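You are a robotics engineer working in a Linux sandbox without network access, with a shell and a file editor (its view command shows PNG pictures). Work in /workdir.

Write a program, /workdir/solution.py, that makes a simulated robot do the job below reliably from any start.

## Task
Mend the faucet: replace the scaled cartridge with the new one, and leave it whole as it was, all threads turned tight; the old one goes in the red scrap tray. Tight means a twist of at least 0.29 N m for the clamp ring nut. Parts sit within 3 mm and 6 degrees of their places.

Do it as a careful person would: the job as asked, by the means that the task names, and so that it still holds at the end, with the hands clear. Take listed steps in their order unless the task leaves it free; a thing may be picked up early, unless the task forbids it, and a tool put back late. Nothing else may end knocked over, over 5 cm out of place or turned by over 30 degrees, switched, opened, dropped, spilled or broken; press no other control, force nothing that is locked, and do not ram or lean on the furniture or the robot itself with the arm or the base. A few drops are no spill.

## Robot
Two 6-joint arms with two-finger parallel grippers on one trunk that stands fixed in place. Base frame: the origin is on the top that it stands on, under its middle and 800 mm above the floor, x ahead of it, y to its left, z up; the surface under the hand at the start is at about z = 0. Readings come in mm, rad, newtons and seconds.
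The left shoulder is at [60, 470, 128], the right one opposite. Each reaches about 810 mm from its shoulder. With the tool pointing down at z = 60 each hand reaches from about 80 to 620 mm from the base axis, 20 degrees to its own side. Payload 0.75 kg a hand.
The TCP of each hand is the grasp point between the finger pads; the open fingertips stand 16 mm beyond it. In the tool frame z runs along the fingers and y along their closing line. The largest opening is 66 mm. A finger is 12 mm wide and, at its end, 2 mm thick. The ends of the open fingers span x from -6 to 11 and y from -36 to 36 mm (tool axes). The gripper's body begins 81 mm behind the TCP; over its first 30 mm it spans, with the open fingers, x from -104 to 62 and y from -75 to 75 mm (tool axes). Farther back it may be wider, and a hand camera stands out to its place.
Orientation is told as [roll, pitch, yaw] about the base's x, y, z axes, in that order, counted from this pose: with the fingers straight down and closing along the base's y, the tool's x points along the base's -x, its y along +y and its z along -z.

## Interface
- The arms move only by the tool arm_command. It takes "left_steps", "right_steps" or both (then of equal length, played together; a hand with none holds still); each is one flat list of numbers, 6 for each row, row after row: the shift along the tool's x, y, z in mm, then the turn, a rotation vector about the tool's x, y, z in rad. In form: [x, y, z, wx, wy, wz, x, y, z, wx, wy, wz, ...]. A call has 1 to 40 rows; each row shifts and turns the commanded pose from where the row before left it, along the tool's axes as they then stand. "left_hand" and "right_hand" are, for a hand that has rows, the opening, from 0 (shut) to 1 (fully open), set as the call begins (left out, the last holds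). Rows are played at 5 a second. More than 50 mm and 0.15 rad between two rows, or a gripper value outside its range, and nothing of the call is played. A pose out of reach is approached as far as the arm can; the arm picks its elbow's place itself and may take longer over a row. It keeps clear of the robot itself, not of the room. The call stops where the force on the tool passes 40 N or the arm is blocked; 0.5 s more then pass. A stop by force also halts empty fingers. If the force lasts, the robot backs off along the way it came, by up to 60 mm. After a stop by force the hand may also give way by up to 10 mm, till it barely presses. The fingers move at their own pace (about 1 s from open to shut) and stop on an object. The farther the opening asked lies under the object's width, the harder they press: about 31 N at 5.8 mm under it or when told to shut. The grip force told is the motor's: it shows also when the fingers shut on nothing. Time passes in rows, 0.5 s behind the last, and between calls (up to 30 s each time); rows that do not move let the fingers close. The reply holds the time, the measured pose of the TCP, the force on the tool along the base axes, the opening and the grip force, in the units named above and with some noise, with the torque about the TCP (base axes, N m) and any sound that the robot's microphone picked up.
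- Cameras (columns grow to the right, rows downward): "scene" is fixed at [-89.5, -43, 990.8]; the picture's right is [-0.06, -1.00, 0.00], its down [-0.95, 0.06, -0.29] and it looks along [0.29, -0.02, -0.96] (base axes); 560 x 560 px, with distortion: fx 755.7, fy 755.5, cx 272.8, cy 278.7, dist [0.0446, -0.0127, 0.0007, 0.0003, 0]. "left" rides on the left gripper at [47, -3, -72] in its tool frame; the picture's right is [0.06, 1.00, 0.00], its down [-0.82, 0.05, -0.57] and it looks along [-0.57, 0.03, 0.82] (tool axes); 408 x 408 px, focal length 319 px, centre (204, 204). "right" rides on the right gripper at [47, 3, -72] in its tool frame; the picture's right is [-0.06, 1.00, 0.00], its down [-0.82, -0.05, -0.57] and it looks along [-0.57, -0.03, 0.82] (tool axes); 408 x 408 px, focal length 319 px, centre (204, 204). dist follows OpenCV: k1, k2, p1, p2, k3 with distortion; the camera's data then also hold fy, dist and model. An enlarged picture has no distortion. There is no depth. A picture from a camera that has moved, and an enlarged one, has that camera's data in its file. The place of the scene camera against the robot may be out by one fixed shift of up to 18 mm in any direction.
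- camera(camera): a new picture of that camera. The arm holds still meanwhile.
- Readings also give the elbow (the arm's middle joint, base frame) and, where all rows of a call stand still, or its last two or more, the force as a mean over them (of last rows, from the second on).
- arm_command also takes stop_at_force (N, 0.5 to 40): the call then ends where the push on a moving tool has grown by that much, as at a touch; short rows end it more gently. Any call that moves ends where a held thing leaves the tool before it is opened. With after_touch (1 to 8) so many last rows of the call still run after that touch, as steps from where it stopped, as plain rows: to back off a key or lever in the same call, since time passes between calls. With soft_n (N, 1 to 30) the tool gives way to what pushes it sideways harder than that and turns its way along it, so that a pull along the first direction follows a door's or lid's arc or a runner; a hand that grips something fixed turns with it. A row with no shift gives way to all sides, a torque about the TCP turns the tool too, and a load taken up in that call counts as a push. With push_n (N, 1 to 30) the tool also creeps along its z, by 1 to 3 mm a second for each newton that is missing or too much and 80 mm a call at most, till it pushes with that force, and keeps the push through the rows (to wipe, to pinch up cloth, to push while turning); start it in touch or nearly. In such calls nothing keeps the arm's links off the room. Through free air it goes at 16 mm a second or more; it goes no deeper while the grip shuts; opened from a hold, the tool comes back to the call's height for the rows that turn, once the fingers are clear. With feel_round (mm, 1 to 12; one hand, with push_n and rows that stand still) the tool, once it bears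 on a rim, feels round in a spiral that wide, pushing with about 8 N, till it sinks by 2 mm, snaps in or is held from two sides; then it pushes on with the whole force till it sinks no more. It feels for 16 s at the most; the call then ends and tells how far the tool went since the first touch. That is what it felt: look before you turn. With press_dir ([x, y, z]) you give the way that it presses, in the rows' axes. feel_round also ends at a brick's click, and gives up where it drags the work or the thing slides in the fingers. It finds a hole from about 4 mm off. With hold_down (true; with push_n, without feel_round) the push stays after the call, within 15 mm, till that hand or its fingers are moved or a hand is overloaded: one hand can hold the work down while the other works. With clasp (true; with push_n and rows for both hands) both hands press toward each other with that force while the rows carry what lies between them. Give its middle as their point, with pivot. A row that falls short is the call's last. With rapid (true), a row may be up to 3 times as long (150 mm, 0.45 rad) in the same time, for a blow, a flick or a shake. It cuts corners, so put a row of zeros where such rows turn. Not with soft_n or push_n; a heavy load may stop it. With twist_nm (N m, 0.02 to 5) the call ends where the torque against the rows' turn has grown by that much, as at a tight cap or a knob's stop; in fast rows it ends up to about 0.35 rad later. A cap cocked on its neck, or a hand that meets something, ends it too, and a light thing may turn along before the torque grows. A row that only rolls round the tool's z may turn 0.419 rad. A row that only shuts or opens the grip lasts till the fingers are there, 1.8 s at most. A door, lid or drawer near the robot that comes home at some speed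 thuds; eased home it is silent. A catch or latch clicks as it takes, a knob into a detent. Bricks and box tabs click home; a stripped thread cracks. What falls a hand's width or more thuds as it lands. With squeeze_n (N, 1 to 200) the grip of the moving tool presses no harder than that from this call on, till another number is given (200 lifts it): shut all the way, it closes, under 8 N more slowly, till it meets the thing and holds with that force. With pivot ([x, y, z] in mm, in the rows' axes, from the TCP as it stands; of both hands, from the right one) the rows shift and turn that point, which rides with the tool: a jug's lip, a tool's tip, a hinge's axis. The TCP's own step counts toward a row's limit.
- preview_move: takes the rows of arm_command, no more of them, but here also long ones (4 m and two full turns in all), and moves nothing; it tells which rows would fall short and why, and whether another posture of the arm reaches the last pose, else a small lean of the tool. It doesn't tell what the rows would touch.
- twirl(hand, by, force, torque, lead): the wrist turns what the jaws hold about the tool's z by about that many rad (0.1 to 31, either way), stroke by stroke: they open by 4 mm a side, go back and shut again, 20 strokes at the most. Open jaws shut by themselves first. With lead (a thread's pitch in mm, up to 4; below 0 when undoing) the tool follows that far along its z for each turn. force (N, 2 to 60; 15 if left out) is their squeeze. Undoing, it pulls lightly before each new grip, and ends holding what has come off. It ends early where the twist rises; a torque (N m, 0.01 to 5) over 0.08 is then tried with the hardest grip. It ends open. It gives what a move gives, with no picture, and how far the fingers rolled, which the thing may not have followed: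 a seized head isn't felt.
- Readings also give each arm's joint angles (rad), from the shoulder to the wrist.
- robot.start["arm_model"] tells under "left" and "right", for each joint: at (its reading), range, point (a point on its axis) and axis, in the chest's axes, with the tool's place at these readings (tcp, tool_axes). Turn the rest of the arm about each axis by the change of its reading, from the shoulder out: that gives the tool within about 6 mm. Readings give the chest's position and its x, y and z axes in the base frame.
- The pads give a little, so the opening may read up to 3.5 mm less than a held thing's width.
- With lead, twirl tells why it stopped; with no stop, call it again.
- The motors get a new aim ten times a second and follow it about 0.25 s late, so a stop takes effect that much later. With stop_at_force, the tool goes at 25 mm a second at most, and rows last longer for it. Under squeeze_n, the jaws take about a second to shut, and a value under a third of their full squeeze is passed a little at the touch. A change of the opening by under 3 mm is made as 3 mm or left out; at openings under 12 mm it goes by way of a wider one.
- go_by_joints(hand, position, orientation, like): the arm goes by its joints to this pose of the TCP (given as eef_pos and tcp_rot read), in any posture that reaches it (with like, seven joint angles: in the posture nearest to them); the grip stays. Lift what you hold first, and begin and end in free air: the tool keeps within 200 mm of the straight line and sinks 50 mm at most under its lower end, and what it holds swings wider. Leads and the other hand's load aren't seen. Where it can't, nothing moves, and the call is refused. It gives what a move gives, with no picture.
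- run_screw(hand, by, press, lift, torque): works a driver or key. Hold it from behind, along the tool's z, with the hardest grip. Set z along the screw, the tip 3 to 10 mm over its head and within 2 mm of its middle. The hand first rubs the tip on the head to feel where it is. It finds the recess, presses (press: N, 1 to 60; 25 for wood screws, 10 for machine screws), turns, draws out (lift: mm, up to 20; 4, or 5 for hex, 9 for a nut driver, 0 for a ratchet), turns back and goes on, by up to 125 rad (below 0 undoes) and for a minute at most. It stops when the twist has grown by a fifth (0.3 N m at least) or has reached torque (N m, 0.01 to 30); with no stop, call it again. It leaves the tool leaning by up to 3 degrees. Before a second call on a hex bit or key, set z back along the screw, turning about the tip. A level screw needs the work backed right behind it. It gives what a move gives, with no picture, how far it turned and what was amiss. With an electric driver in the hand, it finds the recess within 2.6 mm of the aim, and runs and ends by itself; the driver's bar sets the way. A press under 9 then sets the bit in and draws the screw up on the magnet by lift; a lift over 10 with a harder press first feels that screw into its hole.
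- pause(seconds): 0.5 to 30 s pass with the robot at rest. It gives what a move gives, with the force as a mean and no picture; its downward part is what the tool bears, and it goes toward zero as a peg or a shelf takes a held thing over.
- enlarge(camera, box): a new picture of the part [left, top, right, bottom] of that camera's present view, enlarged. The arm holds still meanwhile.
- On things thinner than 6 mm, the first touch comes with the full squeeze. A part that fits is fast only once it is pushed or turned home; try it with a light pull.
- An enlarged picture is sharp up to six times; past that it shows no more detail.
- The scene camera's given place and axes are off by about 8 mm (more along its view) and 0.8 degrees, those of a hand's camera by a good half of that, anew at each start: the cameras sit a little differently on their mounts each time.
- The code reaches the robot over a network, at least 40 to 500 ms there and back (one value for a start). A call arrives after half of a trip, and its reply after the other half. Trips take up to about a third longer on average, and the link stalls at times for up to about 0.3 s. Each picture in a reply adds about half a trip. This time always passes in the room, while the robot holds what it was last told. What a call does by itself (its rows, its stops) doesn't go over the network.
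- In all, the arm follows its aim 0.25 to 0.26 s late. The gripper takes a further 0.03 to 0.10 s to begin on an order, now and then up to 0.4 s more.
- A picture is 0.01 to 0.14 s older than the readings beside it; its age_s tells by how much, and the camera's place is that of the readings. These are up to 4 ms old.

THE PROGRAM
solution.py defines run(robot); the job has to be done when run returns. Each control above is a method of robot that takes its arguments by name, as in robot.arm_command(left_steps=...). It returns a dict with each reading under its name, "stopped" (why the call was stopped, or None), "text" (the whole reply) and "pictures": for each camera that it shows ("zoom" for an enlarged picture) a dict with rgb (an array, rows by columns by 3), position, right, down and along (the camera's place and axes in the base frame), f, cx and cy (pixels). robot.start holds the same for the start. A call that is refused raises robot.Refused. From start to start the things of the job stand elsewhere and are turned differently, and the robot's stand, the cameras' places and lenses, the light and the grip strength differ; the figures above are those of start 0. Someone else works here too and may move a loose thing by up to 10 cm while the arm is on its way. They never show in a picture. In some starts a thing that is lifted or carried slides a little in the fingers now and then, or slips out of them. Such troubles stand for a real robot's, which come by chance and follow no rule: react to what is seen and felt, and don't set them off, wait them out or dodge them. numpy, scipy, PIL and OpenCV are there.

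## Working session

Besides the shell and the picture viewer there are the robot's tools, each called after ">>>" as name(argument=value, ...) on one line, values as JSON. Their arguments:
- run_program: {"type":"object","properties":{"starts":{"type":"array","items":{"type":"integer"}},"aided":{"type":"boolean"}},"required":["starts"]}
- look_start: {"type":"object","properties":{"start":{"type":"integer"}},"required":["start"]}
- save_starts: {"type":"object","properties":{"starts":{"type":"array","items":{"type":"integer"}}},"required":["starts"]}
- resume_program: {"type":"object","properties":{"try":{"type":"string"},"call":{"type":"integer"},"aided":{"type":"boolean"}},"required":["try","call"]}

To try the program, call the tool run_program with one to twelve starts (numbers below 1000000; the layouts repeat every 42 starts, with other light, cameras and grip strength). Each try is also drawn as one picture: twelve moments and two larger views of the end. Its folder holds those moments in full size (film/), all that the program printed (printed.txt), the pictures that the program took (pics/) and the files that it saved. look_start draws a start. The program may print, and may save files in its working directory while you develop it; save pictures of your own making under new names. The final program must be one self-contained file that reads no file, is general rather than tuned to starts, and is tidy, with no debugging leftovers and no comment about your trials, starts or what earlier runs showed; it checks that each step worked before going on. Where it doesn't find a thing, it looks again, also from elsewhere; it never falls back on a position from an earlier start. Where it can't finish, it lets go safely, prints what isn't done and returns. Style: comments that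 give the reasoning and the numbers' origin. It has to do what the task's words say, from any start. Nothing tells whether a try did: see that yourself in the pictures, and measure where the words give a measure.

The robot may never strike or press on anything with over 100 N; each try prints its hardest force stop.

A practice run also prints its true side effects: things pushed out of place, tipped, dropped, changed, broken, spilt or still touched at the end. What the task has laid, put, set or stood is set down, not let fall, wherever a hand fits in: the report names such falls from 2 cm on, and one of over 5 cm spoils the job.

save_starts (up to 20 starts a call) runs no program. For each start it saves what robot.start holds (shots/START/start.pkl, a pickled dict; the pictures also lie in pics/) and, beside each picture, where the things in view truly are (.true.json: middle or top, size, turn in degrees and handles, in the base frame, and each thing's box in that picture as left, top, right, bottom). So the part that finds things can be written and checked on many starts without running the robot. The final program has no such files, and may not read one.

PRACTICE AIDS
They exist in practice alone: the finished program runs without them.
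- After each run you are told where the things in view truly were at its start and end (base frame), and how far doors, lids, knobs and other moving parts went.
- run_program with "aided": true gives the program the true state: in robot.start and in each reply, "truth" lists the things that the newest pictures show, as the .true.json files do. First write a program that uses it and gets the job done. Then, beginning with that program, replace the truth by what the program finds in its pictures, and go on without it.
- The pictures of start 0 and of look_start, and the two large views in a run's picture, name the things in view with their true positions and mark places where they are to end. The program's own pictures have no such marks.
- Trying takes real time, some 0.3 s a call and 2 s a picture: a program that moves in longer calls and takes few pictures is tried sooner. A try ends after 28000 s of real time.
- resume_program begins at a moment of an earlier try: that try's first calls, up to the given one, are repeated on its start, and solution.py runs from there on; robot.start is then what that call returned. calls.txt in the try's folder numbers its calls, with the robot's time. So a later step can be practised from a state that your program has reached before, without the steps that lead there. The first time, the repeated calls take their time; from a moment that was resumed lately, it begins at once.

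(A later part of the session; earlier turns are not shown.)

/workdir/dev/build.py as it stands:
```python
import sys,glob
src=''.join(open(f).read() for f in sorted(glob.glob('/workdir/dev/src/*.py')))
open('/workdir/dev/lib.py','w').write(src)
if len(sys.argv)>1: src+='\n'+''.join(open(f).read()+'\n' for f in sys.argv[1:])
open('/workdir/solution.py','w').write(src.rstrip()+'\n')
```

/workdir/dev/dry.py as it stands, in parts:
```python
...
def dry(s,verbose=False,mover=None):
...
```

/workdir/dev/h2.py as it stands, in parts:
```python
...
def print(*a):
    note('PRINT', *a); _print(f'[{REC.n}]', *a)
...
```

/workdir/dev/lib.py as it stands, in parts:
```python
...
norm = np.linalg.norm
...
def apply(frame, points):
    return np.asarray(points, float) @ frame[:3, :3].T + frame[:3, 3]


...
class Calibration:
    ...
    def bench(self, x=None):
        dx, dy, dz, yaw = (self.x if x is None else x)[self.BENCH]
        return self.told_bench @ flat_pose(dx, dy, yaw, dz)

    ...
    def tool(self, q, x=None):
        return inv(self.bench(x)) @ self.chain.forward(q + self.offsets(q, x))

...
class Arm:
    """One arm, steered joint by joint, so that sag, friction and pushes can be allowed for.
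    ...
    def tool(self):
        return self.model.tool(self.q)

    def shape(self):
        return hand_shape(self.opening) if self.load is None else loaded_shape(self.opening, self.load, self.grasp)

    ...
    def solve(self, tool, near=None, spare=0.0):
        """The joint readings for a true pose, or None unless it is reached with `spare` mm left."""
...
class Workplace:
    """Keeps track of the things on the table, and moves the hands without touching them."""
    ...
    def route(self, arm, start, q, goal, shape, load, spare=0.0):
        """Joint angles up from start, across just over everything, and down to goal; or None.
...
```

```bash
cd /workdir; cat dev/src/35_things.py
```

```text
# ---------------------------------------------------------------------------------------------
# The things of the job, and how they are found
# ---------------------------------------------------------------------------------------------

PAD = np.array([3.3, 0.0, 8.0])     # the middle of the fingers' contact, in the tool's frame


class Body:
    """Something that takes up room: convex solids, given by their corners, and a pose."""

    def __init__(self, solids, where=None):
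        self.solids, self.pose = solids, where
        self.planes = [np.unique(ConvexHull(solid).equations.round(4), axis=0) for solid in solids]

    def covers(self):
        return [apply(self.pose, solid) for solid in self.solids]

    def lift(self, points, radii):
        """How far each ball must rise to be over the body; -inf where it passes beside it."""
        needed, radii = np.full(points.shape[:-1], -np.inf), np.broadcast_to(radii, points.shape[:-1])
        for planes, corners in zip(self.planes, self.covers()):
            outside = np.maximum(corners.min(0) - points, points - corners.max(0))[..., :2].max(-1)
            near = outside < radii
            normals = planes[:, :3] @ self.pose[:3, :3].T
            depths = radii[near][:, None] - (points[near] - self.pose[:3, 3]) @ normals.T - planes[:, 3]
            steps = depths / np.where(np.abs(normals[:, 2]) < 1e-6, 1e-6, normals[:, 2])
            roof = normals[:, 2] > -1e-6
            leave, enter = steps[:, roof].min(1), steps[:, ~roof].max(1)
            needed[near] = np.maximum(needed[near], np.where(leave > enter, leave, -np.inf))
        return needed


class Thing(Body):
    """A body that the cameras look for. Its origin is the middle of its foot, z its axis.

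    skin lists (convex corners, colour, side). A patch with a side, given as a point and a normal,
    is drawn over the core when that side faces the eye, else under it. mark is the colour that it
    is spotted by, postures are the ways it can lie, and turns is how many yaws are worth trying."""

    def __init__(self, name, solids, skin, mark, turns, postures=(np.eye(4),)):
        super().__init__(solids)
        self.name, self.skin, self.mark, self.turns, self.postures = name, skin, mark, turns, postures
        self.lost = True        # while it is, the pose only tells where it was last seen
        self.points = np.vstack([patch[0] for patch in skin])
        self.ends = np.cumsum([0] + [len(patch[0]) for patch in skin])
        corners = np.vstack(solids)
        self.middle = (corners.min(0) + corners.max(0)) / 2
        self.height = corners[:, 2].max()
        self.bulk = np.vstack([solid.mean(0) + (solid - solid.mean(0)) * [share, share, 1]
                               for solid in solids for share in (1, 0.55, 0.1)])

    def centre(self):
        return apply(self.pose, self.middle)

    def draw(self, canvas, pixels, eye):
        facing = [0 if side is None else np.sign((eye - side[0]) @ side[1]) for _, _, side in self.skin]
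        for i in sorted(range(len(facing)), key=lambda i: (facing[i], facing[i] * i or i)):
            corners = pixels[self.ends[i]:self.ends[i + 1]]
            corners = corners - 0.45 * unit(corners - corners.mean(0))      # the fill takes in its border
            cv2.fillConvexPoly(canvas, cv2.convexHull(np.rint(corners * 16).astype(np.int32)),
                               self.skin[i][1], cv2.LINE_8, 4)


class Part(Thing):
    """A part of the faucet; its lever or lug points along its -y.

    seat is the height of its foot when it is home. It is gripped with the TCP `grip` over its
    foot, where the opening reads `width`, at one of the tool's `yaws` in its frame and with one
    of the `leans` about the closing line, which lengthen the arm's reach."""

    def __init__(self, *look, seat, grip, width, yaws, leans=(0,)):
        super().__init__(*look)
        self.seat, self.grip, self.width, self.yaws, self.leans = seat, grip, width, yaws, leans

    def grasps(self, where):
        """The tool's poses in the part's frame, with the opening that each reads."""
        if lies(where):     # round its body; leaning so that a quarter turn can stand it up
            body = self.solids[0]
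            base, height, width = inv(self.postures[-1][:3, :3]), 0.6 * body[:, 2].max(), np.ptp(body[:, 0])
            yaws, leans = (90, -90), (0, 30, -30, 45, -45, 55, -55)
        else:
            base, height, width, yaws, leans = np.eye(3), self.grip - PAD[2], self.width, self.yaws, self.leans
        return [(pose(base @ turn([0, 0, yaw]) @ TOOL_DOWN @ turn([0, lean, 0]), UP * height) @ pose(np.eye(3), -PAD),
                 width) for yaw in np.radians(yaws) for lean in np.radians(leans)]


def lies(where):
    return tilt_of(where) > 0.8


def top(z):
    return UP * z, UP


def tipped(angle, lift):
    """A posture at rest: turned about x by the angle, with the origin that high."""
    return pose(turn([angle, 0, 0]), UP * lift)


# All sizes are fitted to the parts' outlines in pictures; heights and widths agree with touch.

def make_cartridge(name, colour):
    body, collar = cylinder(17.4, 0, 44.5), cylinder(11.1, 44.5, 54)
    stem, lug = box((-4.5, 4.5), (-4.5, 4.5), (54, 74)), box((-4.2, 4.2), (-20.8, -17), (24.5, 33))
    skin = [(body, colour, None), (lug, PLAIN, (np.array([0, -14.0, 0]), np.array([0, -1.0, 0]))),
            (collar, PLAIN, top(44.5)), (stem, PLAIN, top(54))]
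    return Part(name, [body, collar, stem], skin, colour, 24, (np.eye(4), tipped(math.pi / 2, 17.4)),
                seat=61, grip=73, width=8, yaws=[90, 0, 180, -90], leans=(0, 12, -12, 24, -24))


def make_nut():
    wall = cylinder(24.3, 0, 22)
    skin = [(wall, PLAIN, None), (ring(24.7, 22, 36), BRASS, top(22)), (ring(11.5, 22), ANY, top(22))]
    return Part("clamp ring nut", [wall], skin, BRASS, 1, seat=87, grip=20, width=48.2, yaws=range(0, 360, 30))


def make_dome():
    wall, cap = cylinder(27.5, 0, 25), np.vstack([ring(27.6, 25, 36), ring(15.5, 36)])
    skin = [(wall, ANY, None), (cap, PLAIN, top(25)), (ring(13, 36), ANY, top(36))]
    return Part("dome cover", [np.vstack([wall, cap])], skin, PLAIN, 1,
                seat=84, grip=21, width=53.5, yaws=range(0, 360, 30))


def make_handle():
    hub, crown = cylinder(18, 0, 19), np.vstack([ring(18, 19), ring(15, 22)])
    lever = np.vstack([box((-8, 8), [-15], (11, 18)), box((-7, 7), [-85], (20, 27))])
    skin = [(hub, ANY, None), (lever, ANY, None), (lever[1::2], PLAIN, top(22)), (crown, PLAIN, top(19)),
            (ring(3, 22, 12) - [5, 0, 0], RED, top(22)), (ring(3, 22, 12) + [5, 0, 0], COBALT, top(22))]
    # Off its rest it tips over the hub's rim onto the end of the lever.
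    return Part("handle", [np.vstack([hub, crown]), lever], skin, PLAIN, 24, (np.eye(4), tipped(0.29, 5.1)),
                seat=122, grip=20, width=35, yaws=[-90, 90])


TRAY_FLOOR = 4.0


def make_tray():
    shell = box((-49, 49), (-54, 54), (0, 28))
    walls = [box((x - 2, x + 2), (-55, 55), (0, 28)) for x in (-48, 48)]
    walls += [box((-50, 50), (y - 2, y + 2), (0, 28)) for y in (-53, 53)]
    return Thing("scrap tray", walls, [(shell, RED, None)], RED, 24)


def make_faucet():
    """Unlike the others, its origin is on the table: the bench frame, until someone moves it."""
    return Thing("faucet", [PLATE] + BODY, [(PLATE, PLAIN, None)] + [(solid, ANY, None) for solid in BODY], PLAIN, 24,
                 (tipped(0, -BOARD_TOP),))


class Match:
    """Scores drawings of a thing against one picture, in a window around where it may be.

    A drawn pixel gains where the picture has its colour and not that of the ground behind."""

    WINDOW = 150

    def __init__(self, thing, picture, ground, where, room=1.5):
        self.thing, self.picture = thing, picture
        pixels = picture.project(apply(where, thing.points))
        low, high = np.clip([pixels.min(0), pixels.max(0)], -40, picture.size + 40)
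        span = room * (high - low).max() + 8
        self.corner, self.scale = (low + high - span) / 2, self.WINDOW / span
        grid = self.corner + np.stack(np.meshgrid(*[np.arange(self.WINDOW)] * 2), -1) / self.scale
        behind = picture.lookup(ground, grid)
        seen = picture.inside(grid, 1) & (behind != ANY)
        fits = np.stack([sample(picture.colours[..., c], grid) for c in range(OTHER + 1)], -1)
        self.telling = np.repeat(seen[..., None], OTHER + 1, -1)
        self.telling[..., ANY] = False
        self.gains = (fits - np.take_along_axis(fits, behind[..., None], -1)) * self.telling
        self.telling[..., PLAIN] &= behind != OTHER
        self.index = np.arange(self.WINDOW ** 2) * (OTHER + 1)

    def labels(self, where):
        canvas = np.zeros((self.WINDOW,) * 2, np.uint8)
        pixels = (self.picture.project(apply(where, self.thing.points)) - self.corner) * self.scale
        self.thing.draw(canvas, np.clip(pixels, -2000, 2000), (self.picture.pose[:3, 3] - where[:3, 3]) @ where[:3, :3])
        return canvas

    def gain(self, where):
        """In pixels of the picture."""
        return self.gains.take(self.index + self.labels(where).ravel()).sum() / self.scale ** 2

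    def possible(self, where):
        """The gain of a perfect match, counting what has the thing's colours just outside it."""
        labels = self.labels(where)
        drawn = np.zeros_like(labels)
        pixels = (self.picture.project(apply(where, self.thing.points)) - self.corner) * self.scale
        for start, end in zip(self.thing.ends, self.thing.ends[1:]):
            cv2.fillConvexPoly(drawn, cv2.convexHull(np.clip(pixels[start:end], -2000, 2000).astype(np.int32)), 1)
        around = cv2.dilate(drawn, np.ones((21, 21), np.uint8)) > cv2.dilate(drawn, np.ones((5, 5), np.uint8))
        stray = np.maximum(self.gains[..., self.thing.mark], 0)[around].sum()
        return (self.telling.take(self.index + labels.ravel()).sum() + stray) / self.scale ** 2


def fit_pose(thing, sights, start, freedoms, stiffness=0.0, patience=60):
    """Moves a thing along its freedoms (rows of nudges about its middle) till its drawing fits.

    sights lists (picture, ground). Returns the pose and the quality of the match, from 0 to 1."""
    freedoms, to_middle = np.asarray(freedoms, float), pose(np.eye(3), thing.middle)
    where, amounts = start, np.zeros(len(freedoms))

    def moved(amounts):
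        return nudged(start @ to_middle, amounts @ freedoms) @ inv(to_middle)

    for size in (1.0, 0.4):
        matches = [Match(thing, picture, ground, where) for picture, ground in sights]
        full = sum(match.possible(where) for match in matches) + 50

        def cost(amounts):
            there = moved(amounts)
            return stiffness * amounts @ amounts - sum(match.gain(there) for match in matches) / full

        corners = amounts + size * np.vstack([np.eye(len(amounts)), -np.ones(len(amounts)) / 2])
        amounts = minimize(cost, amounts, method="Nelder-Mead", options={
            "initial_simplex": corners, "xatol": 0.02, "fatol": 1e-3, "maxfev": patience * len(amounts)}).x
        where = moved(amounts)
    return where, sum(match.gain(where) for match in matches) / (sum(match.possible(where) for match in matches) + 50)


def ground_of(picture, covers, reds, in_front):
    """The colour that each pixel would have without the thing looked for; ANY where that is hidden."""
    ground, kernel = np.full(picture.blue.shape, OTHER, np.uint8), np.ones((5, 5), np.uint8)
    for solids, hiding, colour in (([BOARD], covers + reds, BOARD_BLUE), (reds, covers, RED)):
        bare = (picture.outline(solids) > picture.outline(hiding, 2)).astype(np.uint8)
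        ground[cv2.erode(bare, kernel) > 0] = colour
    ground[(picture.hidden | picture.outline(in_front, 3)) > 0] = ANY
    return ground


def resting_freedoms(thing, where):
    """A thing at rest can slide and turn, and roll if it lies on its side."""
    freedoms = [[4, 0, 0, 0, 0, 0], [0, 4, 0, 0, 0, 0]]
    if thing.turns > 1 or lies(where):
        freedoms.append([0, 0, 0, 0, 0, 0.15])
    return freedoms


def spun(thing, where, angle):
    """The pose turned about the vertical through the thing's middle."""
    to_middle = pose(np.eye(3), thing.middle)
    return nudged(where @ to_middle, np.r_[0, 0, 0, 0, 0, angle]) @ inv(to_middle)


def best_posture(thing, sights, place):
    """Tries every posture and yaw of a thing with its middle over a place on some surface."""
    results = []
    for posture in thing.postures:
        level = place(apply(posture, thing.middle)[2])
        start = shifted(posture, *(level - apply(posture, thing.middle) * [1, 1, 0]))
        count = 24 if lies(posture) else thing.turns
        for _ in range(2):
            matches = [Match(thing, picture, ground, start, 2.2) for picture, ground in sights]
            tries = [spun(thing, start, 2 * math.pi * i / count) for i in range(count)]
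            start = max(tries, key=lambda where: sum(match.gain(where) for match in matches))
            start, quality = fit_pose(thing, sights, start, resting_freedoms(thing, start), patience=35)
        results.append((start, quality))
    return max(results, key=lambda result: result[1])


def blobs(thing, picture, ground, ignored):
    """The middles of patches with the thing's mark that are of about its size, largest first."""
    fits = picture.colours
    gain = fits[..., thing.mark] - np.take_along_axis(fits, ground[..., None], -1)[..., 0]
    mask = ((gain > 0.4) & (ground != ANY) & (picture.outline(ignored, 2) == 0)).astype(np.uint8)
    mask = cv2.morphologyEx(mask, cv2.MORPH_OPEN, np.ones((3, 3), np.uint8))
    _, _, stats, middles = cv2.connectedComponentsWithStats(cv2.morphologyEx(mask, cv2.MORPH_CLOSE, np.ones((9, 9), np.uint8)))
    found = []
    for area, middle in sorted(zip(stats[1:, cv2.CC_STAT_AREA], middles[1:]), key=lambda blob: -blob[0]):
        point = picture.at_height(middle, BOARD_TOP + thing.middle[2])
        # 250 square mm is a third of the smallest mark, the new cartridge's from straight above.
        if picture.depth(point) < 1300 and area * (picture.depth(point) / picture.f) ** 2 > 250:
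            found.append(middle)
    return found[:5]
```

```bash
cd /workdir; cat dev/h2.py dev/dry.py dev/mk.sh dev/ed.py dev/sh.py dev/cfg.py
```

```text
# ---- development harness ----
import pickle, os, time, sys, types, traceback
np.set_printoptions(precision=1, suppress=True, linewidth=220)
LOG, TRACE, SHOTS, CK = [], [], [], {}
class Rec:
    def __init__(s, robot, n=0):
        s._r = robot; s.start = robot.start; s.Refused = robot.Refused; s.n = n; s.last = robot.start; s.truth = {}; s.fresh = {}
        for t in robot.start.get('truth') or []: s.truth[t['name']] = t
    def __getattr__(s, name):
        if name.startswith('_'): raise AttributeError(name)
        f = getattr(s._r, name)
        def g(**k):
            s.n += 1
            t0 = time.time()
            try: r = f(**k)
            except s.Refused as e: note('REFUSED', name, e); raise
            if 'clock' in r: s.last = r
            if r.get('truth'): s.fresh = {t['name']: t for t in r['truth']}; s.truth.update(s.fresh)
            LOG.append(dict(n=s.n, real=time.time() - t0, name=name, args=k, r={a: b for a, b in r.items() if a != 'pictures'}))
            if r.get('heard'): note('heard', r['heard'])
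            if r.get('stopped'): note('STOPPED', r['stopped'])
            return r
        return g
    def __reduce__(s): return (dict, ())
REC = JOB = None
def note(*a):
    TRACE.append(f"{REC.n:4d} {REC.last.get('clock', 0):5.0f} " + ' '.join(str(x) for x in a))
def P(T): return 'None' if T is None else f"{T[:3,3].round(1)} b{bearing(T)*57.3:.0f} t{tilt_of(T)*57.3:.0f}"
def TL(T): return f"{T[:3,3].round(1)} y{heading(T)*57.3:.0f} l{180-tilt_of(T)*57.3:.1f}"
NAMES = {'handle': 'faucet handle', 'scrap tray': 'red scrap tray', 'faucet': 'faucet body'}
def TR(th):
    t = REC.fresh.get(NAMES.get(th.name, th.name))
    if t is None or JOB.pole.pose is None: return ''
    o = np.round(inv(JOB.pole.pose)[:2, 3] / 50) * 50
    return f"| true c{np.array(t['centre']) - [*o, 0]} b{wrap(math.radians(t['yaw'] + 90))*57.3:.0f} t{t['tilt']} (mine c{th.centre().round(1)})"
def patch(cls, name, after=None, before=None):
    f = getattr(cls, name)
    def g(self, *a, **k):
        if before: before(self, *a, **k)
        r = f(self, *a, **k)
        if after: after(self, r, *a, **k)
        return r
    setattr(cls, name, g)
def shot(tag, p, **k):
    SHOTS.append(dict(n=REC.n, tag=tag, rgb=p.rgb.astype(np.uint8), f=p.f, centre=p.centre, cam=p.pose.copy(), hidden=p.hidden.copy(), truth=REC.fresh,
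        things={t.name: (t.pose, t.lost) for t in JOB.things}, pole=JOB.pole.pose, **k))
_fit = fit_pose; LASTFIT = [None, 0]
def fit_pose(*a, **k):
    LASTFIT[:] = r = _fit(*a, **k); return r
_align = align; LASTAL = [0]
def align(*a, **k):
    LASTAL[0] = r = _align(*a, **k); return r
_print = print
def print(*a):
    note('PRINT', *a); _print(f'[{REC.n}]', *a)
def AS(a): return f"{a.side[0]} {TL(a.tool())} w{a.opening:.1f} F{a.force} M{a.twist}"
def install():
    W = Workplace
    patch(W, 'calibrate', lambda s, r, a, b: note('calib', a.side, f'misfit {a.model.misfit():.3f}', [len(v.edges[0]) for v in a.model.views], 'off', (a.model.x[:6]*1000).round(), 'mount', a.model.x[6:9], 'bench', P(a.model.bench()), 'told', P(b)))
    patch(W, 'confirm', lambda s, r, t, p: note('confirm', t.name, r, f'q{LASTFIT[1]:.2f}', P(t.pose), 'LOST' * t.lost, TR(t)), lambda s, t, p: shot('confirm ' + t.name, p))
    patch(W, 'spot', lambda s, r, t, p: note('spot', t.name, r, f'q{LASTFIT[1]:.2f}', P(t.pose), TR(t) if t.pose is not None else ''), lambda s, t, p: shot('spot ' + t.name, p))
    patch(W, 'confirm_faucet', lambda s, r, p: note('faucet', r, LASTAL[0], P(s.faucet.pose), TR(s.faucet)), lambda s, p: shot('faucet', p))
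    patch(W, 'find_lug', lambda s, r, a: note('lug', f'q{LASTFIT[1]:.2f}', P(s.new.pose), TR(s.new)))
    def cg0(s, a, p): CK['g'] = a.load.pose; shot('grasp ' + a.load.name, p, tool=a.tool())
    patch(W, 'confirm_grasp', lambda s, r, a, p: note('grasp', a.load.name, f'q{LASTFIT[1]:.2f}', 'step', gap(LASTFIT[0], CK['g']) * [1, 1, 1, 57.3, 57.3, 57.3], 'USED' * (a.load.pose is not CK['g']), TR(a.load)), cg0)
    patch(Job, 'take', lambda s, r, t, pl: note('take', t.name, r, AS(pl.arm), 'grip', REC.last[pl.arm.side + '_finger_force'], 'to', P(pl.target)))
    patch(Job, 'let_go', None, lambda s, a: note('let_go', AS(a)))
    patch(Job, 'turn_nut', lambda s, r, a, ang, lift=0: note('turn', f'{ang:.2f}', AS(a)) if abs(ang) != 0.18 or a.twist > 0.27 else None)
    patch(Arm, 'slide', lambda a, r, g, *k, **kw: note('slide', r, f'goal {g[2,3]:.1f}', AS(a)))
    patch(Arm, 'feel', lambda a, r, g: note('feel', AS(a)))
    patch(Arm, 'settle', lambda a, r, g, point=PAD, within=0: note('settle', (apply(a.tool(), point) - apply(g, point)).round(1), AS(a)))
    def follow(a, r, path, extra=0.0):
        if len(path) > 3 and np.ndim(extra) == 0: note('  follow', len(path), 'miss', gap(a.tool(), a.model.tool(path[-1]))[:3], AS(a))
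    patch(Arm, 'follow', follow)
    init = Job.__init__
    def make(self, robot):
        global JOB
        JOB = self
        if RESUME: self.__dict__.update(RESUME.__dict__); self.robot = robot; [setattr(a, 'robot', robot) for a in self.arms]
        else: init(self, robot)
    Job.__init__ = make
    for name in STEPS:
        def wrapstep(name=name, f=getattr(Job, name)):
            def g(self, *a):
                key = name + ''.join('_' + x.name.split()[0] for x in a)
                if RESUME and not CK.get('on'):
                    if key != CK['from']: return
                    CK['on'] = True
                elif key not in CK:
                    CK[key] = 1; _register()
                    for arm in self.arms:
                        if arm.model: arm.model.views = []; arm.model.fingers = arm.model.fingers and (1,)
                    pickle.dump((REC.n, self), open(f'ck_{key}.pkl', 'wb'))
                note('==', key)
                if key == STOP_AT: raise SystemExit
                return f(self, *a)
            return g
        setattr(Job, name, wrapstep())
STEPS = ['set_up', 'ready_spare', 'lay_aside', 'scrap', 'put_on', 'tighten', 'withdraw']
def _register():
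    m = types.ModuleType('lib'); m.__dict__.update(globals()); sys.modules['lib'] = m
    for v in list(globals().values()):
        if isinstance(v, type) and v.__module__ in ('<run_path>', 'solution', '__main__', 'builtins') and v.__name__ in globals() and v not in (dict, list):
            try: v.__module__ = 'lib'
            except TypeError: pass
RESUME = None; FROM = None; STOP_AT = None
_run = run
def run(robot):
    global REC, RESUME
    n = 0
    if FROM:
        _register(); n, RESUME = pickle.load(open(f'/workdir/runs/{FROM[0]}/ck_{FROM[1]}.pkl', 'rb')); CK['from'] = FROM[1]
    REC = Rec(robot, n); install(); t = time.process_time()
    try: _run(REC)
    except SystemExit: pass
    except Exception: note(traceback.format_exc()); _print(traceback.format_exc()[-900:])
    finally:
        note('cpu', round(time.process_time() - t))
        open('trace.txt', 'w').write('\n'.join(TRACE) + '\n'); pickle.dump(LOG, open('log.pkl', 'wb')); pickle.dump(SHOTS, open('shots.pkl', 'wb'))
"""Kinematic dry run of the whole job: perfect arms and perception."""
import sys,pickle,json,time; sys.path.insert(0,'/workdir/dev')
import lib
from lib import *
np.set_printoptions(precision=0,suppress=True,linewidth=200)
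class Refused(Exception): pass
class R:
    Refused=Refused
def layout(s):
    d={}
    for cam in ('scene','left','right'):
        for t in json.load(open(f'/workdir/shots/{s}/pics/000_{cam}.true.json'))['things']: d.setdefault(t['name'],t)
    f=np.array(d['dome cover']['centre'][:2]); n=d['new cartridge']
    c=np.array(n['centre'])-[*f,0]; yaw=math.radians(n['yaw']+90)
    return f,c,yaw,n['tilt']
def dry(s,verbose=False,mover=None):
    f,c,yaw,tilt=layout(s); r=R(); r.start=pickle.load(open(f'/workdir/shots/{s}/start.pkl','rb'))
    out=[]; rows=[0]
    def play(a,aims,**k):
        for aim in aims:
            rows[0]+=int(max(norm(gap(a.chain.forward(aim),a.chain.forward(a.aim))[:3])/42,abs(aim-a.aim).max()/.135))+1; a.aim=aim
        rows[0]+=3
        a.q=a.aim.copy(); a.parked=False; a.twist=0.15
        h=k.get(a.side+'_hand')
        if h is not None: a.opening=h*66 if h else a.expect
        if a.load is not None: a.load.pose=a.tool()@a.grasp
    def jump(a,T): a.q=a.aim=a.chain.inverse(T,a.q)
    def slide(a,goal,most,stride=4,until=None):
        down=goal[2,3]<a.tool()[2,3]
        if down: goal=shifted(goal,z=7); a.sounds='snap'
        a.move(goal); return not down
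    class V: picture=None
    Arm.play,Arm.jump,Arm.slide,Arm.lag,Arm.view,Arm.wait=play,jump,slide,(lambda a,q,w:0*q),(lambda a,c=():V),(lambda a:a)
    Arm.give=lambda a,f:0.0
    J=Job(r); J.nut_rise=J.nut_yaw=J.nut_turned=0.
    def set_up():
        for a in J.arms: J.park(a); a.model=Calibration(a.chain,a.mount,flat_pose(*f))
        J.pole.pose=inv(flat_pose(*f))
        for a in J.arms:
            for x,y,z,yw in VIEWPOINTS:
                J.travel(a,first(g for g in (down_pose(x,a.sign*(y+d),z,a.sign*(yw-math.pi/2)) for d in range(0,400,20)) if a.solve(g,None,SPARE) is not None))
        J.tray.pose,J.tray.lost=flat_pose(100,-230,0,9),False
        if tilt>45:
            T=flat_pose(0,0,yaw+math.pi/2+math.pi/2*0)@J.new.postures[1]
            T=flat_pose(0,0,yaw+math.pi/2*0+math.pi/2*1)@J.new.postures[1]
            T=shifted(T,*(c-apply(T,J.new.middle))[:2])
        else: T=flat_pose(*c[:2],yaw,9)
        J.new.pose,J.new.lost=T,False
    def confirm(t,p):
        if mover and mover.get(t.name) is not None and t not in J.mounted and not J.holder(t) and moved.get(t.name):
            t.pose=mover.pop(t.name)(J,t); return False
        moved[t.name]=True
        return True
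    moved={'new cartridge':True,'scrap tray':True}
    J.overhead=lambda:[J.park(a) for a in J.arms]; J.confirm=confirm; J.confirm_faucet=lambda p:True; J.confirm_grasp=lambda a,p:None
    def lug(a): J.new.pose=J.new.pose.copy()
    J.find_lug=lug
    take=J.take
    def take2(part,plan):
        plan.arm.expect=plan.width; T=part.pose@plan.grasp; G=plan.target@plan.grasp
        out.append(f"{part.name.split()[0]}:{plan.arm.side[0]}{180-tilt_of(T)*57.3:.0f}/{180-tilt_of(G)*57.3:.0f}{plan.target[:2,3]}{'L'*lies(plan.target)}")
        return take(part,plan)
    J.take=take2
    tn=J.turn_nut
    def tn2(a,ang,lift=0):
        g=tn(a,ang,lift)
        if J.nut_turned>19: a.twist=0.7
        return g
    J.turn_nut=tn2
    steps=[set_up,J.ready_spare]+[lambda p=p:J.lay_aside(p) for p in (J.handle,J.dome,J.nut)]+[J.scrap,lambda:J.put_on(J.new),lambda:J.put_on(J.nut),J.tighten,lambda:J.put_on(J.dome),lambda:J.put_on(J.handle),J.withdraw]
    t=time.time(); lib.print=lambda *a:None
    try:
        for i,st in enumerate(steps): st()
        res='ok'
    except Mishap as e: res=f'FAIL {i} {e}'
    print(s,f,res,f'{time.time()-t:.0f}s sim {rows[0]/5:.0f}',' '.join(out) if verbose or res!='ok' else '',flush=True)
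    return J
if __name__=='__main__':
    for s in sys.argv[1:]: dry(int(s),True)
#!/bin/bash
# mk.sh [run checkpoint [stop]] : build with harness
cd /workdir
echo "" > dev/cfg.py
if [ -n "$1" ] && [ "$1" != "-" ]; then echo "FROM=('$1','$2')" >> dev/cfg.py; python3 - <<P
import sys,pickle; sys.path.insert(0,'dev'); import lib
print('resume at call', pickle.load(open('runs/$1/ck_$2.pkl','rb'))[0])
P
fi
if [ -n "$3" ]; then echo "STOP_AT='$3'" >> dev/cfg.py; fi
python3 dev/build.py dev/h2.py dev/cfg.py && python3 -c "import solution" && date
def sub(name, old, new, count=1):
    import glob
    path=glob.glob(f'/workdir/dev/src/{name}*')[0] if not name.endswith('.py') else '/workdir/dev/'+name
    s=open(path).read()
    assert old in s, (path, old)
    open(path,'w').write(s.replace(old,new,count))
import sys,pickle; sys.path.insert(0,'/workdir/dev')
from lib import *
np.set_printoptions(precision=2,suppress=True,linewidth=200)
def grid(ims,cols,out='/workdir/dev/a.png'):
    ims=list(ims); h=max(i.shape[0] for i in ims); w=max(i.shape[1] for i in ims)
    ims=[cv2.copyMakeBorder(i,0,h-i.shape[0],0,w-i.shape[1],cv2.BORDER_CONSTANT) for i in ims]
    while len(ims)%cols: ims.append(np.zeros_like(ims[0]))
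    cv2.imwrite(out,np.vstack([np.hstack(ims[i:i+cols]) for i in range(0,len(ims),cols)]))
class FakeW(Workplace):
    def __init__(s,shot):
        import lib
        old=lib.Arm; lib.Arm=lambda *a:None
        Workplace.__init__(s,None); lib.Arm=old
        for t in s.things: t.pose,t.lost=shot['things'][t.name]
        s.pole.pose=shot['pole']
    def named(s,n): return [t for t in s.things if t.name==n][0]
def pic(s):
    p=Picture(dict(f=s['f'],rgb=s['rgb'],cx=s['centre'][0]+.5,cy=s['centre'][1]+.5,right=s['cam'][:3,0],down=s['cam'][:3,1],along=s['cam'][:3,2],position=s['cam'][:3,3]))
    p.hidden=s['hidden']; return p
def shots(run): return pickle.load(open(f'/workdir/runs/{run}/shots.pkl','rb'))
PAL=np.array([[0,0,0],[200,200,200],[255,0,0],[0,200,255],[0,0,255],[140,90,40],[0,0,0]])
def classes(p): return (p.colours[...,:6]@PAL[:6]).clip(0,255).astype(np.uint8)
def draw(p,th=None,T=None,gain=1.5,txt=''):
    im=np.clip(p.rgb*gain,0,255).astype(np.uint8)[...,::-1].copy()
    if th is not None and T is not None:
        pix=p.project(apply(T,th.points))
        for a,b in zip(th.ends,th.ends[1:]): cv2.polylines(im,[cv2.convexHull(np.rint(np.clip(pix[a:b],-2000,2000)*16).astype(np.int32))],True,(0,255,0),1,cv2.LINE_AA,4)
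    cv2.putText(im,txt,(3,12),0,0.45,(0,255,255)); return im
if __name__=='__main__':
    S=shots(sys.argv[1]); ns=[int(x) for x in sys.argv[2:] if x.isdigit()]; ims=[]; seen=set()
    for s in S:
        if s['n'] in ns and s['n'] not in seen:
            seen.add(s['n']); p=pic(s); W=FakeW(s); name=s['tag'].split(' ',1)[-1]; th=W.named(name)
            ims.append(draw(p,th,th.pose,txt=f"{s['n']} {s['tag']}"))
            if '-c' in sys.argv: ims.append(classes(p))
    grid(ims,4 if len(ims)>3 else len(ims))

FROM=('026_start2','lay_aside_dome')
```

```bash
cd /workdir; cat dev/src/40_model.py | sed -n 1,214p
```

```text
# ---------------------------------------------------------------------------------------------
# Where a hand truly is
# ---------------------------------------------------------------------------------------------

JOINTS = [0, 1, 3, 4, 5, 6]         # of the seven that are told, the third is a dummy
FULL_OPENING = 66.0
# Corners of an open finger's outline as its camera sees it (tool frame, the finger at +y): back
# of the outer edge, outer tip, near and far corner of the tip, back of the far edge.
FINGER = np.array([[13.26, 42.85, -6], [8.31, 35.0, 16], [8.31, 33.41, 16], [-1.81, 33.41, 16],
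                   [-8.84, 34.43, -14]])


def finger_corners(sign, opening):
    return (FINGER + [0, (opening - FULL_OPENING) / 2, 0]) * [1, sign, 1]


def finger_edges():
    """Points and tangents along the outline of both open fingers."""
    points, tangents = [], []
    for sign in (-1, 1):
        corners = finger_corners(sign, FULL_OPENING)
        for a, b, count, margin in ((0, 1, 14, 0.06), (2, 3, 8, 0.15), (3, 4, 18, 0.06)):
            points.append(corners[a] + np.linspace(margin, 1 - margin, count)[:, None] * (corners[b] - corners[a]))
            tangents.append(np.tile(unit(corners[b] - corners[a]) * sign, (count, 1)))
    return np.vstack(points), np.vstack(tangents)


class Chain:
    """The arm's geometry as the robot tells it, in the base frame."""

    def __init__(self, start, side):
        told = start["arm_model"][side]
        chest = pose(np.array(start["chest axes"]).T, start["chest position"])
        self.home = np.array(told["at"])[JOINTS]
        self.limits = np.array(told["range"])[JOINTS]
        self.points = apply(chest, np.array(told["point"])[JOINTS])
        self.axes = unit(np.array(told["axis"])[JOINTS] @ chest[:3, :3].T)
        self.tool = chest @ pose(Rotation.from_matrix(np.array(told["tool_axes"]).T).as_matrix(), told["tcp"])
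        self.shoulder = self.points[1]

    def links(self, q):
        """The tool's pose, and a point and the direction of each joint's axis."""
        frame, points, axes = np.eye(4), np.zeros((6, 3)), np.zeros((6, 3))
        for i in range(6):
            points[i], axes[i] = frame[:3, :3] @ self.points[i] + frame[:3, 3], frame[:3, :3] @ self.axes[i]
            spin = turn(self.axes[i] * (q[i] - self.home[i]))
            frame = frame @ pose(spin, self.points[i] - spin @ self.points[i])
        return frame @ self.tool, points, axes

    def forward(self, q):
        return self.links(q)[0]

    def jacobian(self, q):
        tool, points, axes = self.links(q)
        return np.vstack([np.cross(axes, tool[:3, 3] - points).T, axes.T])

    def inverse(self, goal, q):
        """The joints for a pose, in the posture of q; None where it is out of reach."""
        q = np.array(q, float)
        for _ in range(60):
            tool, points, axes = self.links(q)
            step = np.linalg.lstsq(np.vstack([np.cross(axes, tool[:3, 3] - points).T, axes.T]),
                                   gap(goal, tool), rcond=None)[0]
            largest = np.abs(step).max()
            q += step * min(1.0, 0.25 / (largest + 1e-12))
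            if largest < 1e-5:
                return q
        return None

    def weight_torques(self, q):
        """N m at each joint from rough link masses; sag and flex both grow with it."""
        tool, points, axes = self.links(q)
        masses = ((0.8, (points[1] + points[2]) / 2, 1), (0.8, (points[2] + points[4]) / 2, 2),
                  (0.9, apply(tool, [-10, 0, -115]), 5))
        torques = np.zeros(6)
        for mass, place, last in masses:
            lever = place - points[:last + 1]
            torques[:last + 1] += 0.00981 * mass * (axes[:last + 1, 1] * lever[:, 0] - axes[:last + 1, 0] * lever[:, 1])
        return torques


class View:
    """A hand camera's picture, with the joint readings that it was taken at."""

    def __init__(self, picture, q, opening, covers):
        self.picture, self.q, self.opening, self.covers = picture, q, opening, covers
        self.edges = None
        self.slack = np.zeros(6)        # what the arm's model leaves unexplained in this one view


class Calibration:
    """Maps joint readings to the true poses of the tool and its camera in the bench frame.

    The readings are off by a fixed angle at each joint and by a little flex, and the camera sits
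    some mm off its mount. All of it is fitted to the board's edges and the fingers' outline."""

    OFFSETS, MOUNT, BENCH, FLEX = slice(0, 6), slice(6, 12), slice(12, 16), slice(16, 18)
    SPREAD = np.r_[0.02, 0.02, 0.02, 0.05, 0.04, 0.05, 6, 6, 8, 0.01, 0.01, 0.01, 25, 25, 3, 0.03, 0.0015, 0.008]
    SLACK = np.array([0.25, 0.25, 0.25, 0.001, 0.001, 0.001])

    def __init__(self, chain, mount, bench):
        self.chain, self.told_mount, self.told_bench = chain, mount, bench
        self.x = np.zeros(len(self.SPREAD))
        self.views, self.fingers = [], None

    def offsets(self, q, x=None):
        x = self.x if x is None else x
        offsets = x[self.OFFSETS].copy()
        offsets[[1, 4]] += x[self.FLEX] * (self.chain.weight_torques(q)[[1, 4]] - [7.0, 0.0])
        return offsets

    def bench(self, x=None):
        dx, dy, dz, yaw = (self.x if x is None else x)[self.BENCH]
        return self.told_bench @ flat_pose(dx, dy, yaw, dz)

    def mount(self, x=None):
        return nudged(self.told_mount, (self.x if x is None else x)[self.MOUNT])

    def tool(self, q, x=None):
        return inv(self.bench(x)) @ self.chain.forward(q + self.offsets(q, x))

    def camera(self, q, x=None):
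        return self.tool(q, x) @ self.mount(x)

    def readings_for(self, tool, near):
        """The readings at which the tool truly has this pose; None where it is out of reach."""
        q = self.chain.inverse(self.bench() @ tool, near + self.offsets(near))
        return None if q is None else q - self.offsets(q)

    def place(self, view):
        """Gives a view its camera's pose and marks what the fingers hide in it."""
        picture = view.picture
        picture.pose = nudged(self.camera(view.q), view.slack)
        picture.hidden[:] = 0
        for sign in (-1, 1):
            back, outer, near, far, root = picture.project(finger_corners(sign, view.opening), self.mount())
            outline = np.array([outer + 600 * unit(back - outer), outer, near, far, far + 600 * unit(root - far)])
            cv2.fillConvexPoly(picture.hidden, np.clip(outline, -9000, 9000).astype(np.int32), 1)
        picture.hidden = cv2.dilate(picture.hidden, np.ones((9 if self.fingers else 41,) * 2, np.uint8))

    def find_fingers(self):
        """The fingers stay put from view to view, so the mean of the views shows them alone."""
        views = [view for view in self.views if view.opening > FULL_OPENING - 1]
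        picture = views[0].picture
        mean = np.mean([view.picture.rgb[..., 2] for view in views], 0)
        points, tangents = finger_edges()
        mount = self.mount()
        normals = picture.normals(points, tangents, mount)[1]
        if self.fingers is None:
            span = np.arange(-24, 24.1, 1.5)
            shifts = np.stack(np.meshgrid(span[3:-3], span[3:-3], span), -1).reshape(-1, 3) @ mount[:3, :3].T
            pixels, shade = picture.project(points - shifts[:, None], mount), blur(np.log(mean + 5), 2)
            contrast = (sample(shade, pixels + 4 * normals) - sample(shade, pixels - 4 * normals)).mean(1)
            self.x[6:9] += shifts[contrast.argmax()]
        pixels = picture.project(points, self.mount())
        steps = np.arange(-7, 7.01, 0.25)
        profile = cv2.blur(sample(mean, pixels[:, None] + steps[None, :, None] * normals[:, None]), (5, 1))
        rise = np.maximum(profile[:, 4:] - profile[:, :-4], 0)
        rise = np.maximum(rise - 0.5 * rise.max(1, keepdims=True), 1e-6)
        self.fingers = (picture, points, pixels + (rise @ steps[2:-2] / rise.sum(1))[:, None] * normals, normals)

    def fit(self, tolerance, rounds=3):
        """Gauss-Newton over all views, with each view's own slack eliminated."""
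        probes = np.diag(self.SPREAD * 1e-3)
        for _ in range(rounds):
            matrix, pull, parts = np.diag(self.SPREAD ** -2.0), -self.x / self.SPREAD ** 2, []
            for view in self.views:
                camera = self.camera(view.q)
                by_x = np.array([gap(self.camera(view.q, self.x + p), camera) / p.sum() for p in probes]).T
                errors, slopes = edge_errors(view.picture, nudged(camera, view.slack), *view.edges)
                weights = 2 / max(1.0, tolerance) ** 2 / (1 + (errors / tolerance) ** 2)
                own = (slopes.T * weights) @ slopes
                own_pull = own @ view.slack - (slopes.T * weights) @ errors
                soften = inv(np.eye(6) + own * self.SLACK ** 2)
                matrix += by_x.T @ soften @ own @ by_x
                pull += by_x.T @ soften @ own_pull
                parts.append((view, by_x, own, own_pull))
            if self.fingers:
                errors, slopes = edge_errors(self.fingers[0], self.mount(), *self.fingers[1:])
                weights = 1 / (1 + errors ** 2)
                matrix[self.MOUNT, self.MOUNT] += (slopes.T * weights) @ slopes
                pull[self.MOUNT] -= (slopes.T * weights) @ errors
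            step = np.linalg.solve(matrix, pull)
            self.x += step
            for view, by_x, own, own_pull in parts:
                view.slack = np.linalg.solve(own + np.diag(self.SLACK ** -2.0), own_pull - own @ by_x @ step)
        for view in self.views:
            self.place(view)

    def refine(self, reaches, views=None):
        for reach in reaches:
            for view in self.views if views is None else views:
                self.place(view)
                view.edges = board_edges(view.picture, reach, view.covers)
            self.fit(max(0.4, 0.15 * reach), 2)

    def add_rough(self, view):
        """Takes in a view while the model is still rough."""
        self.place(view)
        picture = view.picture
        spread = np.array([25, 25, 12, 0.06, 0.06, 0.06]) * (0.5 if self.views else 1.0)
        rough_align(picture, view.covers, spread)
        align(picture, view.covers, spread, (14, 8))
        view.edges = board_edges(picture, 6, view.covers)
        self.views.append(view)
        for tolerance in (30, 8, 3):
            self.fit(tolerance, 2)

    def misfit(self):
        """The share of all edge points that the model misses by over a pixel."""
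        errors = np.concatenate([edge_errors(view.picture, self.camera(view.q), *view.edges)[0] for view in self.views])
        return np.mean(np.abs(errors) > 1.2) if len(errors) > 400 else 1.0
```

```bash
cd /workdir/dev; python3 build.py; (timeout 250 python3 dry.py 30 29 28 &  timeout 250 python3 dry.py 33 34 40; wait)
```

```text
30 [250. -50.] FAIL 4 the right arm has no way to where it should go 16s sim 151 handle:r-0/-0[110. -30.] dome:r-0/-0[108.  63.] clamp:r-0/-0[-56. 119.]
29 [250.  50.] FAIL 2 the left arm has no way to where it should go 23s sim 154 new:l-0/-0[-36. 156.]L new:l55/35[117.  52.] handle:l-0/-0[110. -30.]
28 [200.   0.] FAIL 1 no arm can take the new cartridge where it should go 2s sim 99 
33 [200. -50.] FAIL 4 the right arm has no way to where it should go 50s sim 215 new:l30/30[ 37. 146.]L new:l45/45[117.  52.] handle:r-0/-0[110. -30.] dome:r-0/-0[-12. 143.] clamp:r-0/-0[ -36. -201.]
34 [250. -50.] FAIL 4 the right arm has no way to where it should go 14s sim 151 handle:r-0/-0[110. -30.] dome:r-0/-0[108.  63.] clamp:r-0/-0[  4. 119.]
40 [250. -50.] FAIL 4 the right arm has no way to where it should go 12s sim 151 handle:r-0/-0[110. -30.] dome:r-0/-0[108.  63.] clamp:r-0/-0[ -36. -201.]
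```

```bash
cd /workdir/dev; cat > t4.py <<'E'
import dry,sys
from dry import *
old=Workplace.go
def go(s,arm,goal):
    try: old(s,arm,goal)
    except Mishap:
        np.set_printoptions(precision=2)
        print('start',arm.tool()[:3,3],arm.q,'goal',goal[:3,3],arm.solve(goal))
        l=Arm.line
        def line(a,st,g,q,stride=15.,spare=0.):
            r=l(a,st,g,q,stride,spare)
            if r is None or abs(r[0]-q).max()>.6: print('  leg',st[:3,3],g[:3,3],q,None if r is None else r[0], norm(apply(a.model.bench() @ g, [0, 0, -200])-a.chain.shoulder))
            return r
        Arm.line=line
        s.route(arm, arm.tool(), arm.q, goal, arm.shape(), arm.load); Arm.line=l
        raise
Workplace.go=go
for s in sys.argv[1:]: J=dry(int(s),True)
print(J.arms[0].chain.limits)
E
(python3 t4.py 30 29 > o1.txt &  python3 t4.py 40 34 > o2.txt; wait); cat o1.txt o2.txt
```

```text
start [124.3  62.6  85. ] [ 0.99  0.94  0.54 -0.    1.66 -2.15] goal [  2.86   1.65 162.  ] [1.14 0.37 1.28 0.   1.49 0.62]
  leg [124.3  62.6  85. ] [124.3  62.6 120. ] [ 0.99  0.94  0.54 -0.    1.66 -2.15] None 607.200205862943
  leg [124.3  62.6  85. ] [124.3  62.6 120. ] [ 0.99  0.94  0.54 -0.    1.66 -2.15] None 607.200205862943
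  leg [124.3  62.6  85. ] [124.3  62.6 120. ] [ 0.99  0.94  0.54 -0.    1.66 -2.15] None 607.200205862943
  leg [124.3  62.6  85. ] [124.3  62.6 120. ] [ 0.99  0.94  0.54 -0.    1.66 -2.15] None 607.200205862943
  leg [124.3  62.6  85. ] [124.3  62.6 120. ] [ 0.99  0.94  0.54 -0.    1.66 -2.15] None 607.200205862943
30 [250. -50.] FAIL 4 the right arm has no way to where it should go 17s sim 151 handle:r-0/-0[110. -30.] dome:r-0/-0[108.  63.] clamp:r-0/-0[-56. 119.]
start [117.4   45.11  85.36] [ 1.01  0.95  0.65 -0.35  2.06 -0.65] goal [  0.   -3.3 197. ] [ 1.15  0.37  1.16 -0.    1.61 -0.42]
  leg [117.4   45.11  85.36] [117.4   45.11 120.  ] [ 1.01  0.95  0.65 -0.35  2.06 -0.65] None 598.686405128956
  leg [117.4   45.11  85.36] [117.4   45.11 120.  ] [ 1.01  0.95  0.65 -0.35  2.06 -0.65] None 598.686405128956
  leg [117.4   45.11  85.36] [117.4   45.11 120.  ] [ 1.01  0.95  0.65 -0.35  2.06 -0.65] None 598.686405128956
  leg [117.4   45.11  85.36] [117.4   45.11 120.  ] [ 1.01  0.95  0.65 -0.35  2.06 -0.65] None 598.686405128956
  leg [117.4   45.11  85.36] [117.4   45.11 120.  ] [ 1.01  0.95  0.65 -0.35  2.06 -0.65] None 598.686405128956
29 [250.  50.] FAIL 2 the left arm has no way to where it should go 16s sim 154 new:l-0/-0[-36.11 155.89]L new:l55/35[117.4  52.4] handle:l-0/-0[110. -30.]
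[[-3.05  3.05]
 [-1.82  1.22]
 [ 0.03  3.11]
 [-3.05  3.05]
 [-1.83  2.2 ]
 [-3.05  3.05]]
start [124.3  62.6  85. ] [ 0.99  0.94  0.54 -0.    1.66 -2.15] goal [  1.65   2.86 162.  ] [1.15 0.37 1.28 0.   1.49 0.1 ]
  leg [124.3  62.6  85. ] [124.3  62.6 120. ] [ 0.99  0.94  0.54 -0.    1.66 -2.15] None 607.1043814631613
  leg [124.3  62.6  85. ] [124.3  62.6 120. ] [ 0.99  0.94  0.54 -0.    1.66 -2.15] None 607.1043814631613
  leg [124.3  62.6  85. ] [124.3  62.6 120. ] [ 0.99  0.94  0.54 -0.    1.66 -2.15] None 607.1043814631613
  leg [124.3  62.6  85. ] [124.3  62.6 120. ] [ 0.99  0.94  0.54 -0.    1.66 -2.15] None 607.1043814631613
  leg [124.3  62.6  85. ] [124.3  62.6 120. ] [ 0.99  0.94  0.54 -0.    1.66 -2.15] None 607.1043814631613
40 [250. -50.] FAIL 4 the right arm has no way to where it should go 15s sim 151 handle:r-0/-0[110. -30.] dome:r-0/-0[108.  63.] clamp:r-0/-0[ -36. -201.]
start [124.3  62.6  85. ] [ 0.99  0.94  0.54 -0.    1.66 -2.15] goal [  2.86  -1.65 162.  ] [1.14 0.36 1.3  0.   1.48 1.66]
  leg [124.3  62.6  85. ] [124.3  62.6 120. ] [ 0.99  0.94  0.54 -0.    1.66 -2.15] None 607.1245753550088
  leg [124.3  62.6  85. ] [124.3  62.6 120. ] [ 0.99  0.94  0.54 -0.    1.66 -2.15] None 607.1245753550088
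  leg [124.3  62.6  85. ] [124.3  62.6 120. ] [ 0.99  0.94  0.54 -0.    1.66 -2.15] None 607.1245753550088
  leg [124.3  62.6  85. ] [124.3  62.6 120. ] [ 0.99  0.94  0.54 -0.    1.66 -2.15] None 607.1245753550088
  leg [124.3  62.6  85. ] [124.3  62.6 120. ] [ 0.99  0.94  0.54 -0.    1.66 -2.15] None 607.1245753550088
34 [250. -50.] FAIL 4 the right arm has no way to where it should go 16s sim 151 handle:r-0/-0[110. -30.] dome:r-0/-0[107.6  62.6] clamp:r-0/-0[  4.3 119.3]
[[-3.05  3.05]
 [-1.82  1.22]
 [ 0.03  3.11]
 [-3.05  3.05]
 [-1.83  2.2 ]
 [-3.05  3.05]]
```

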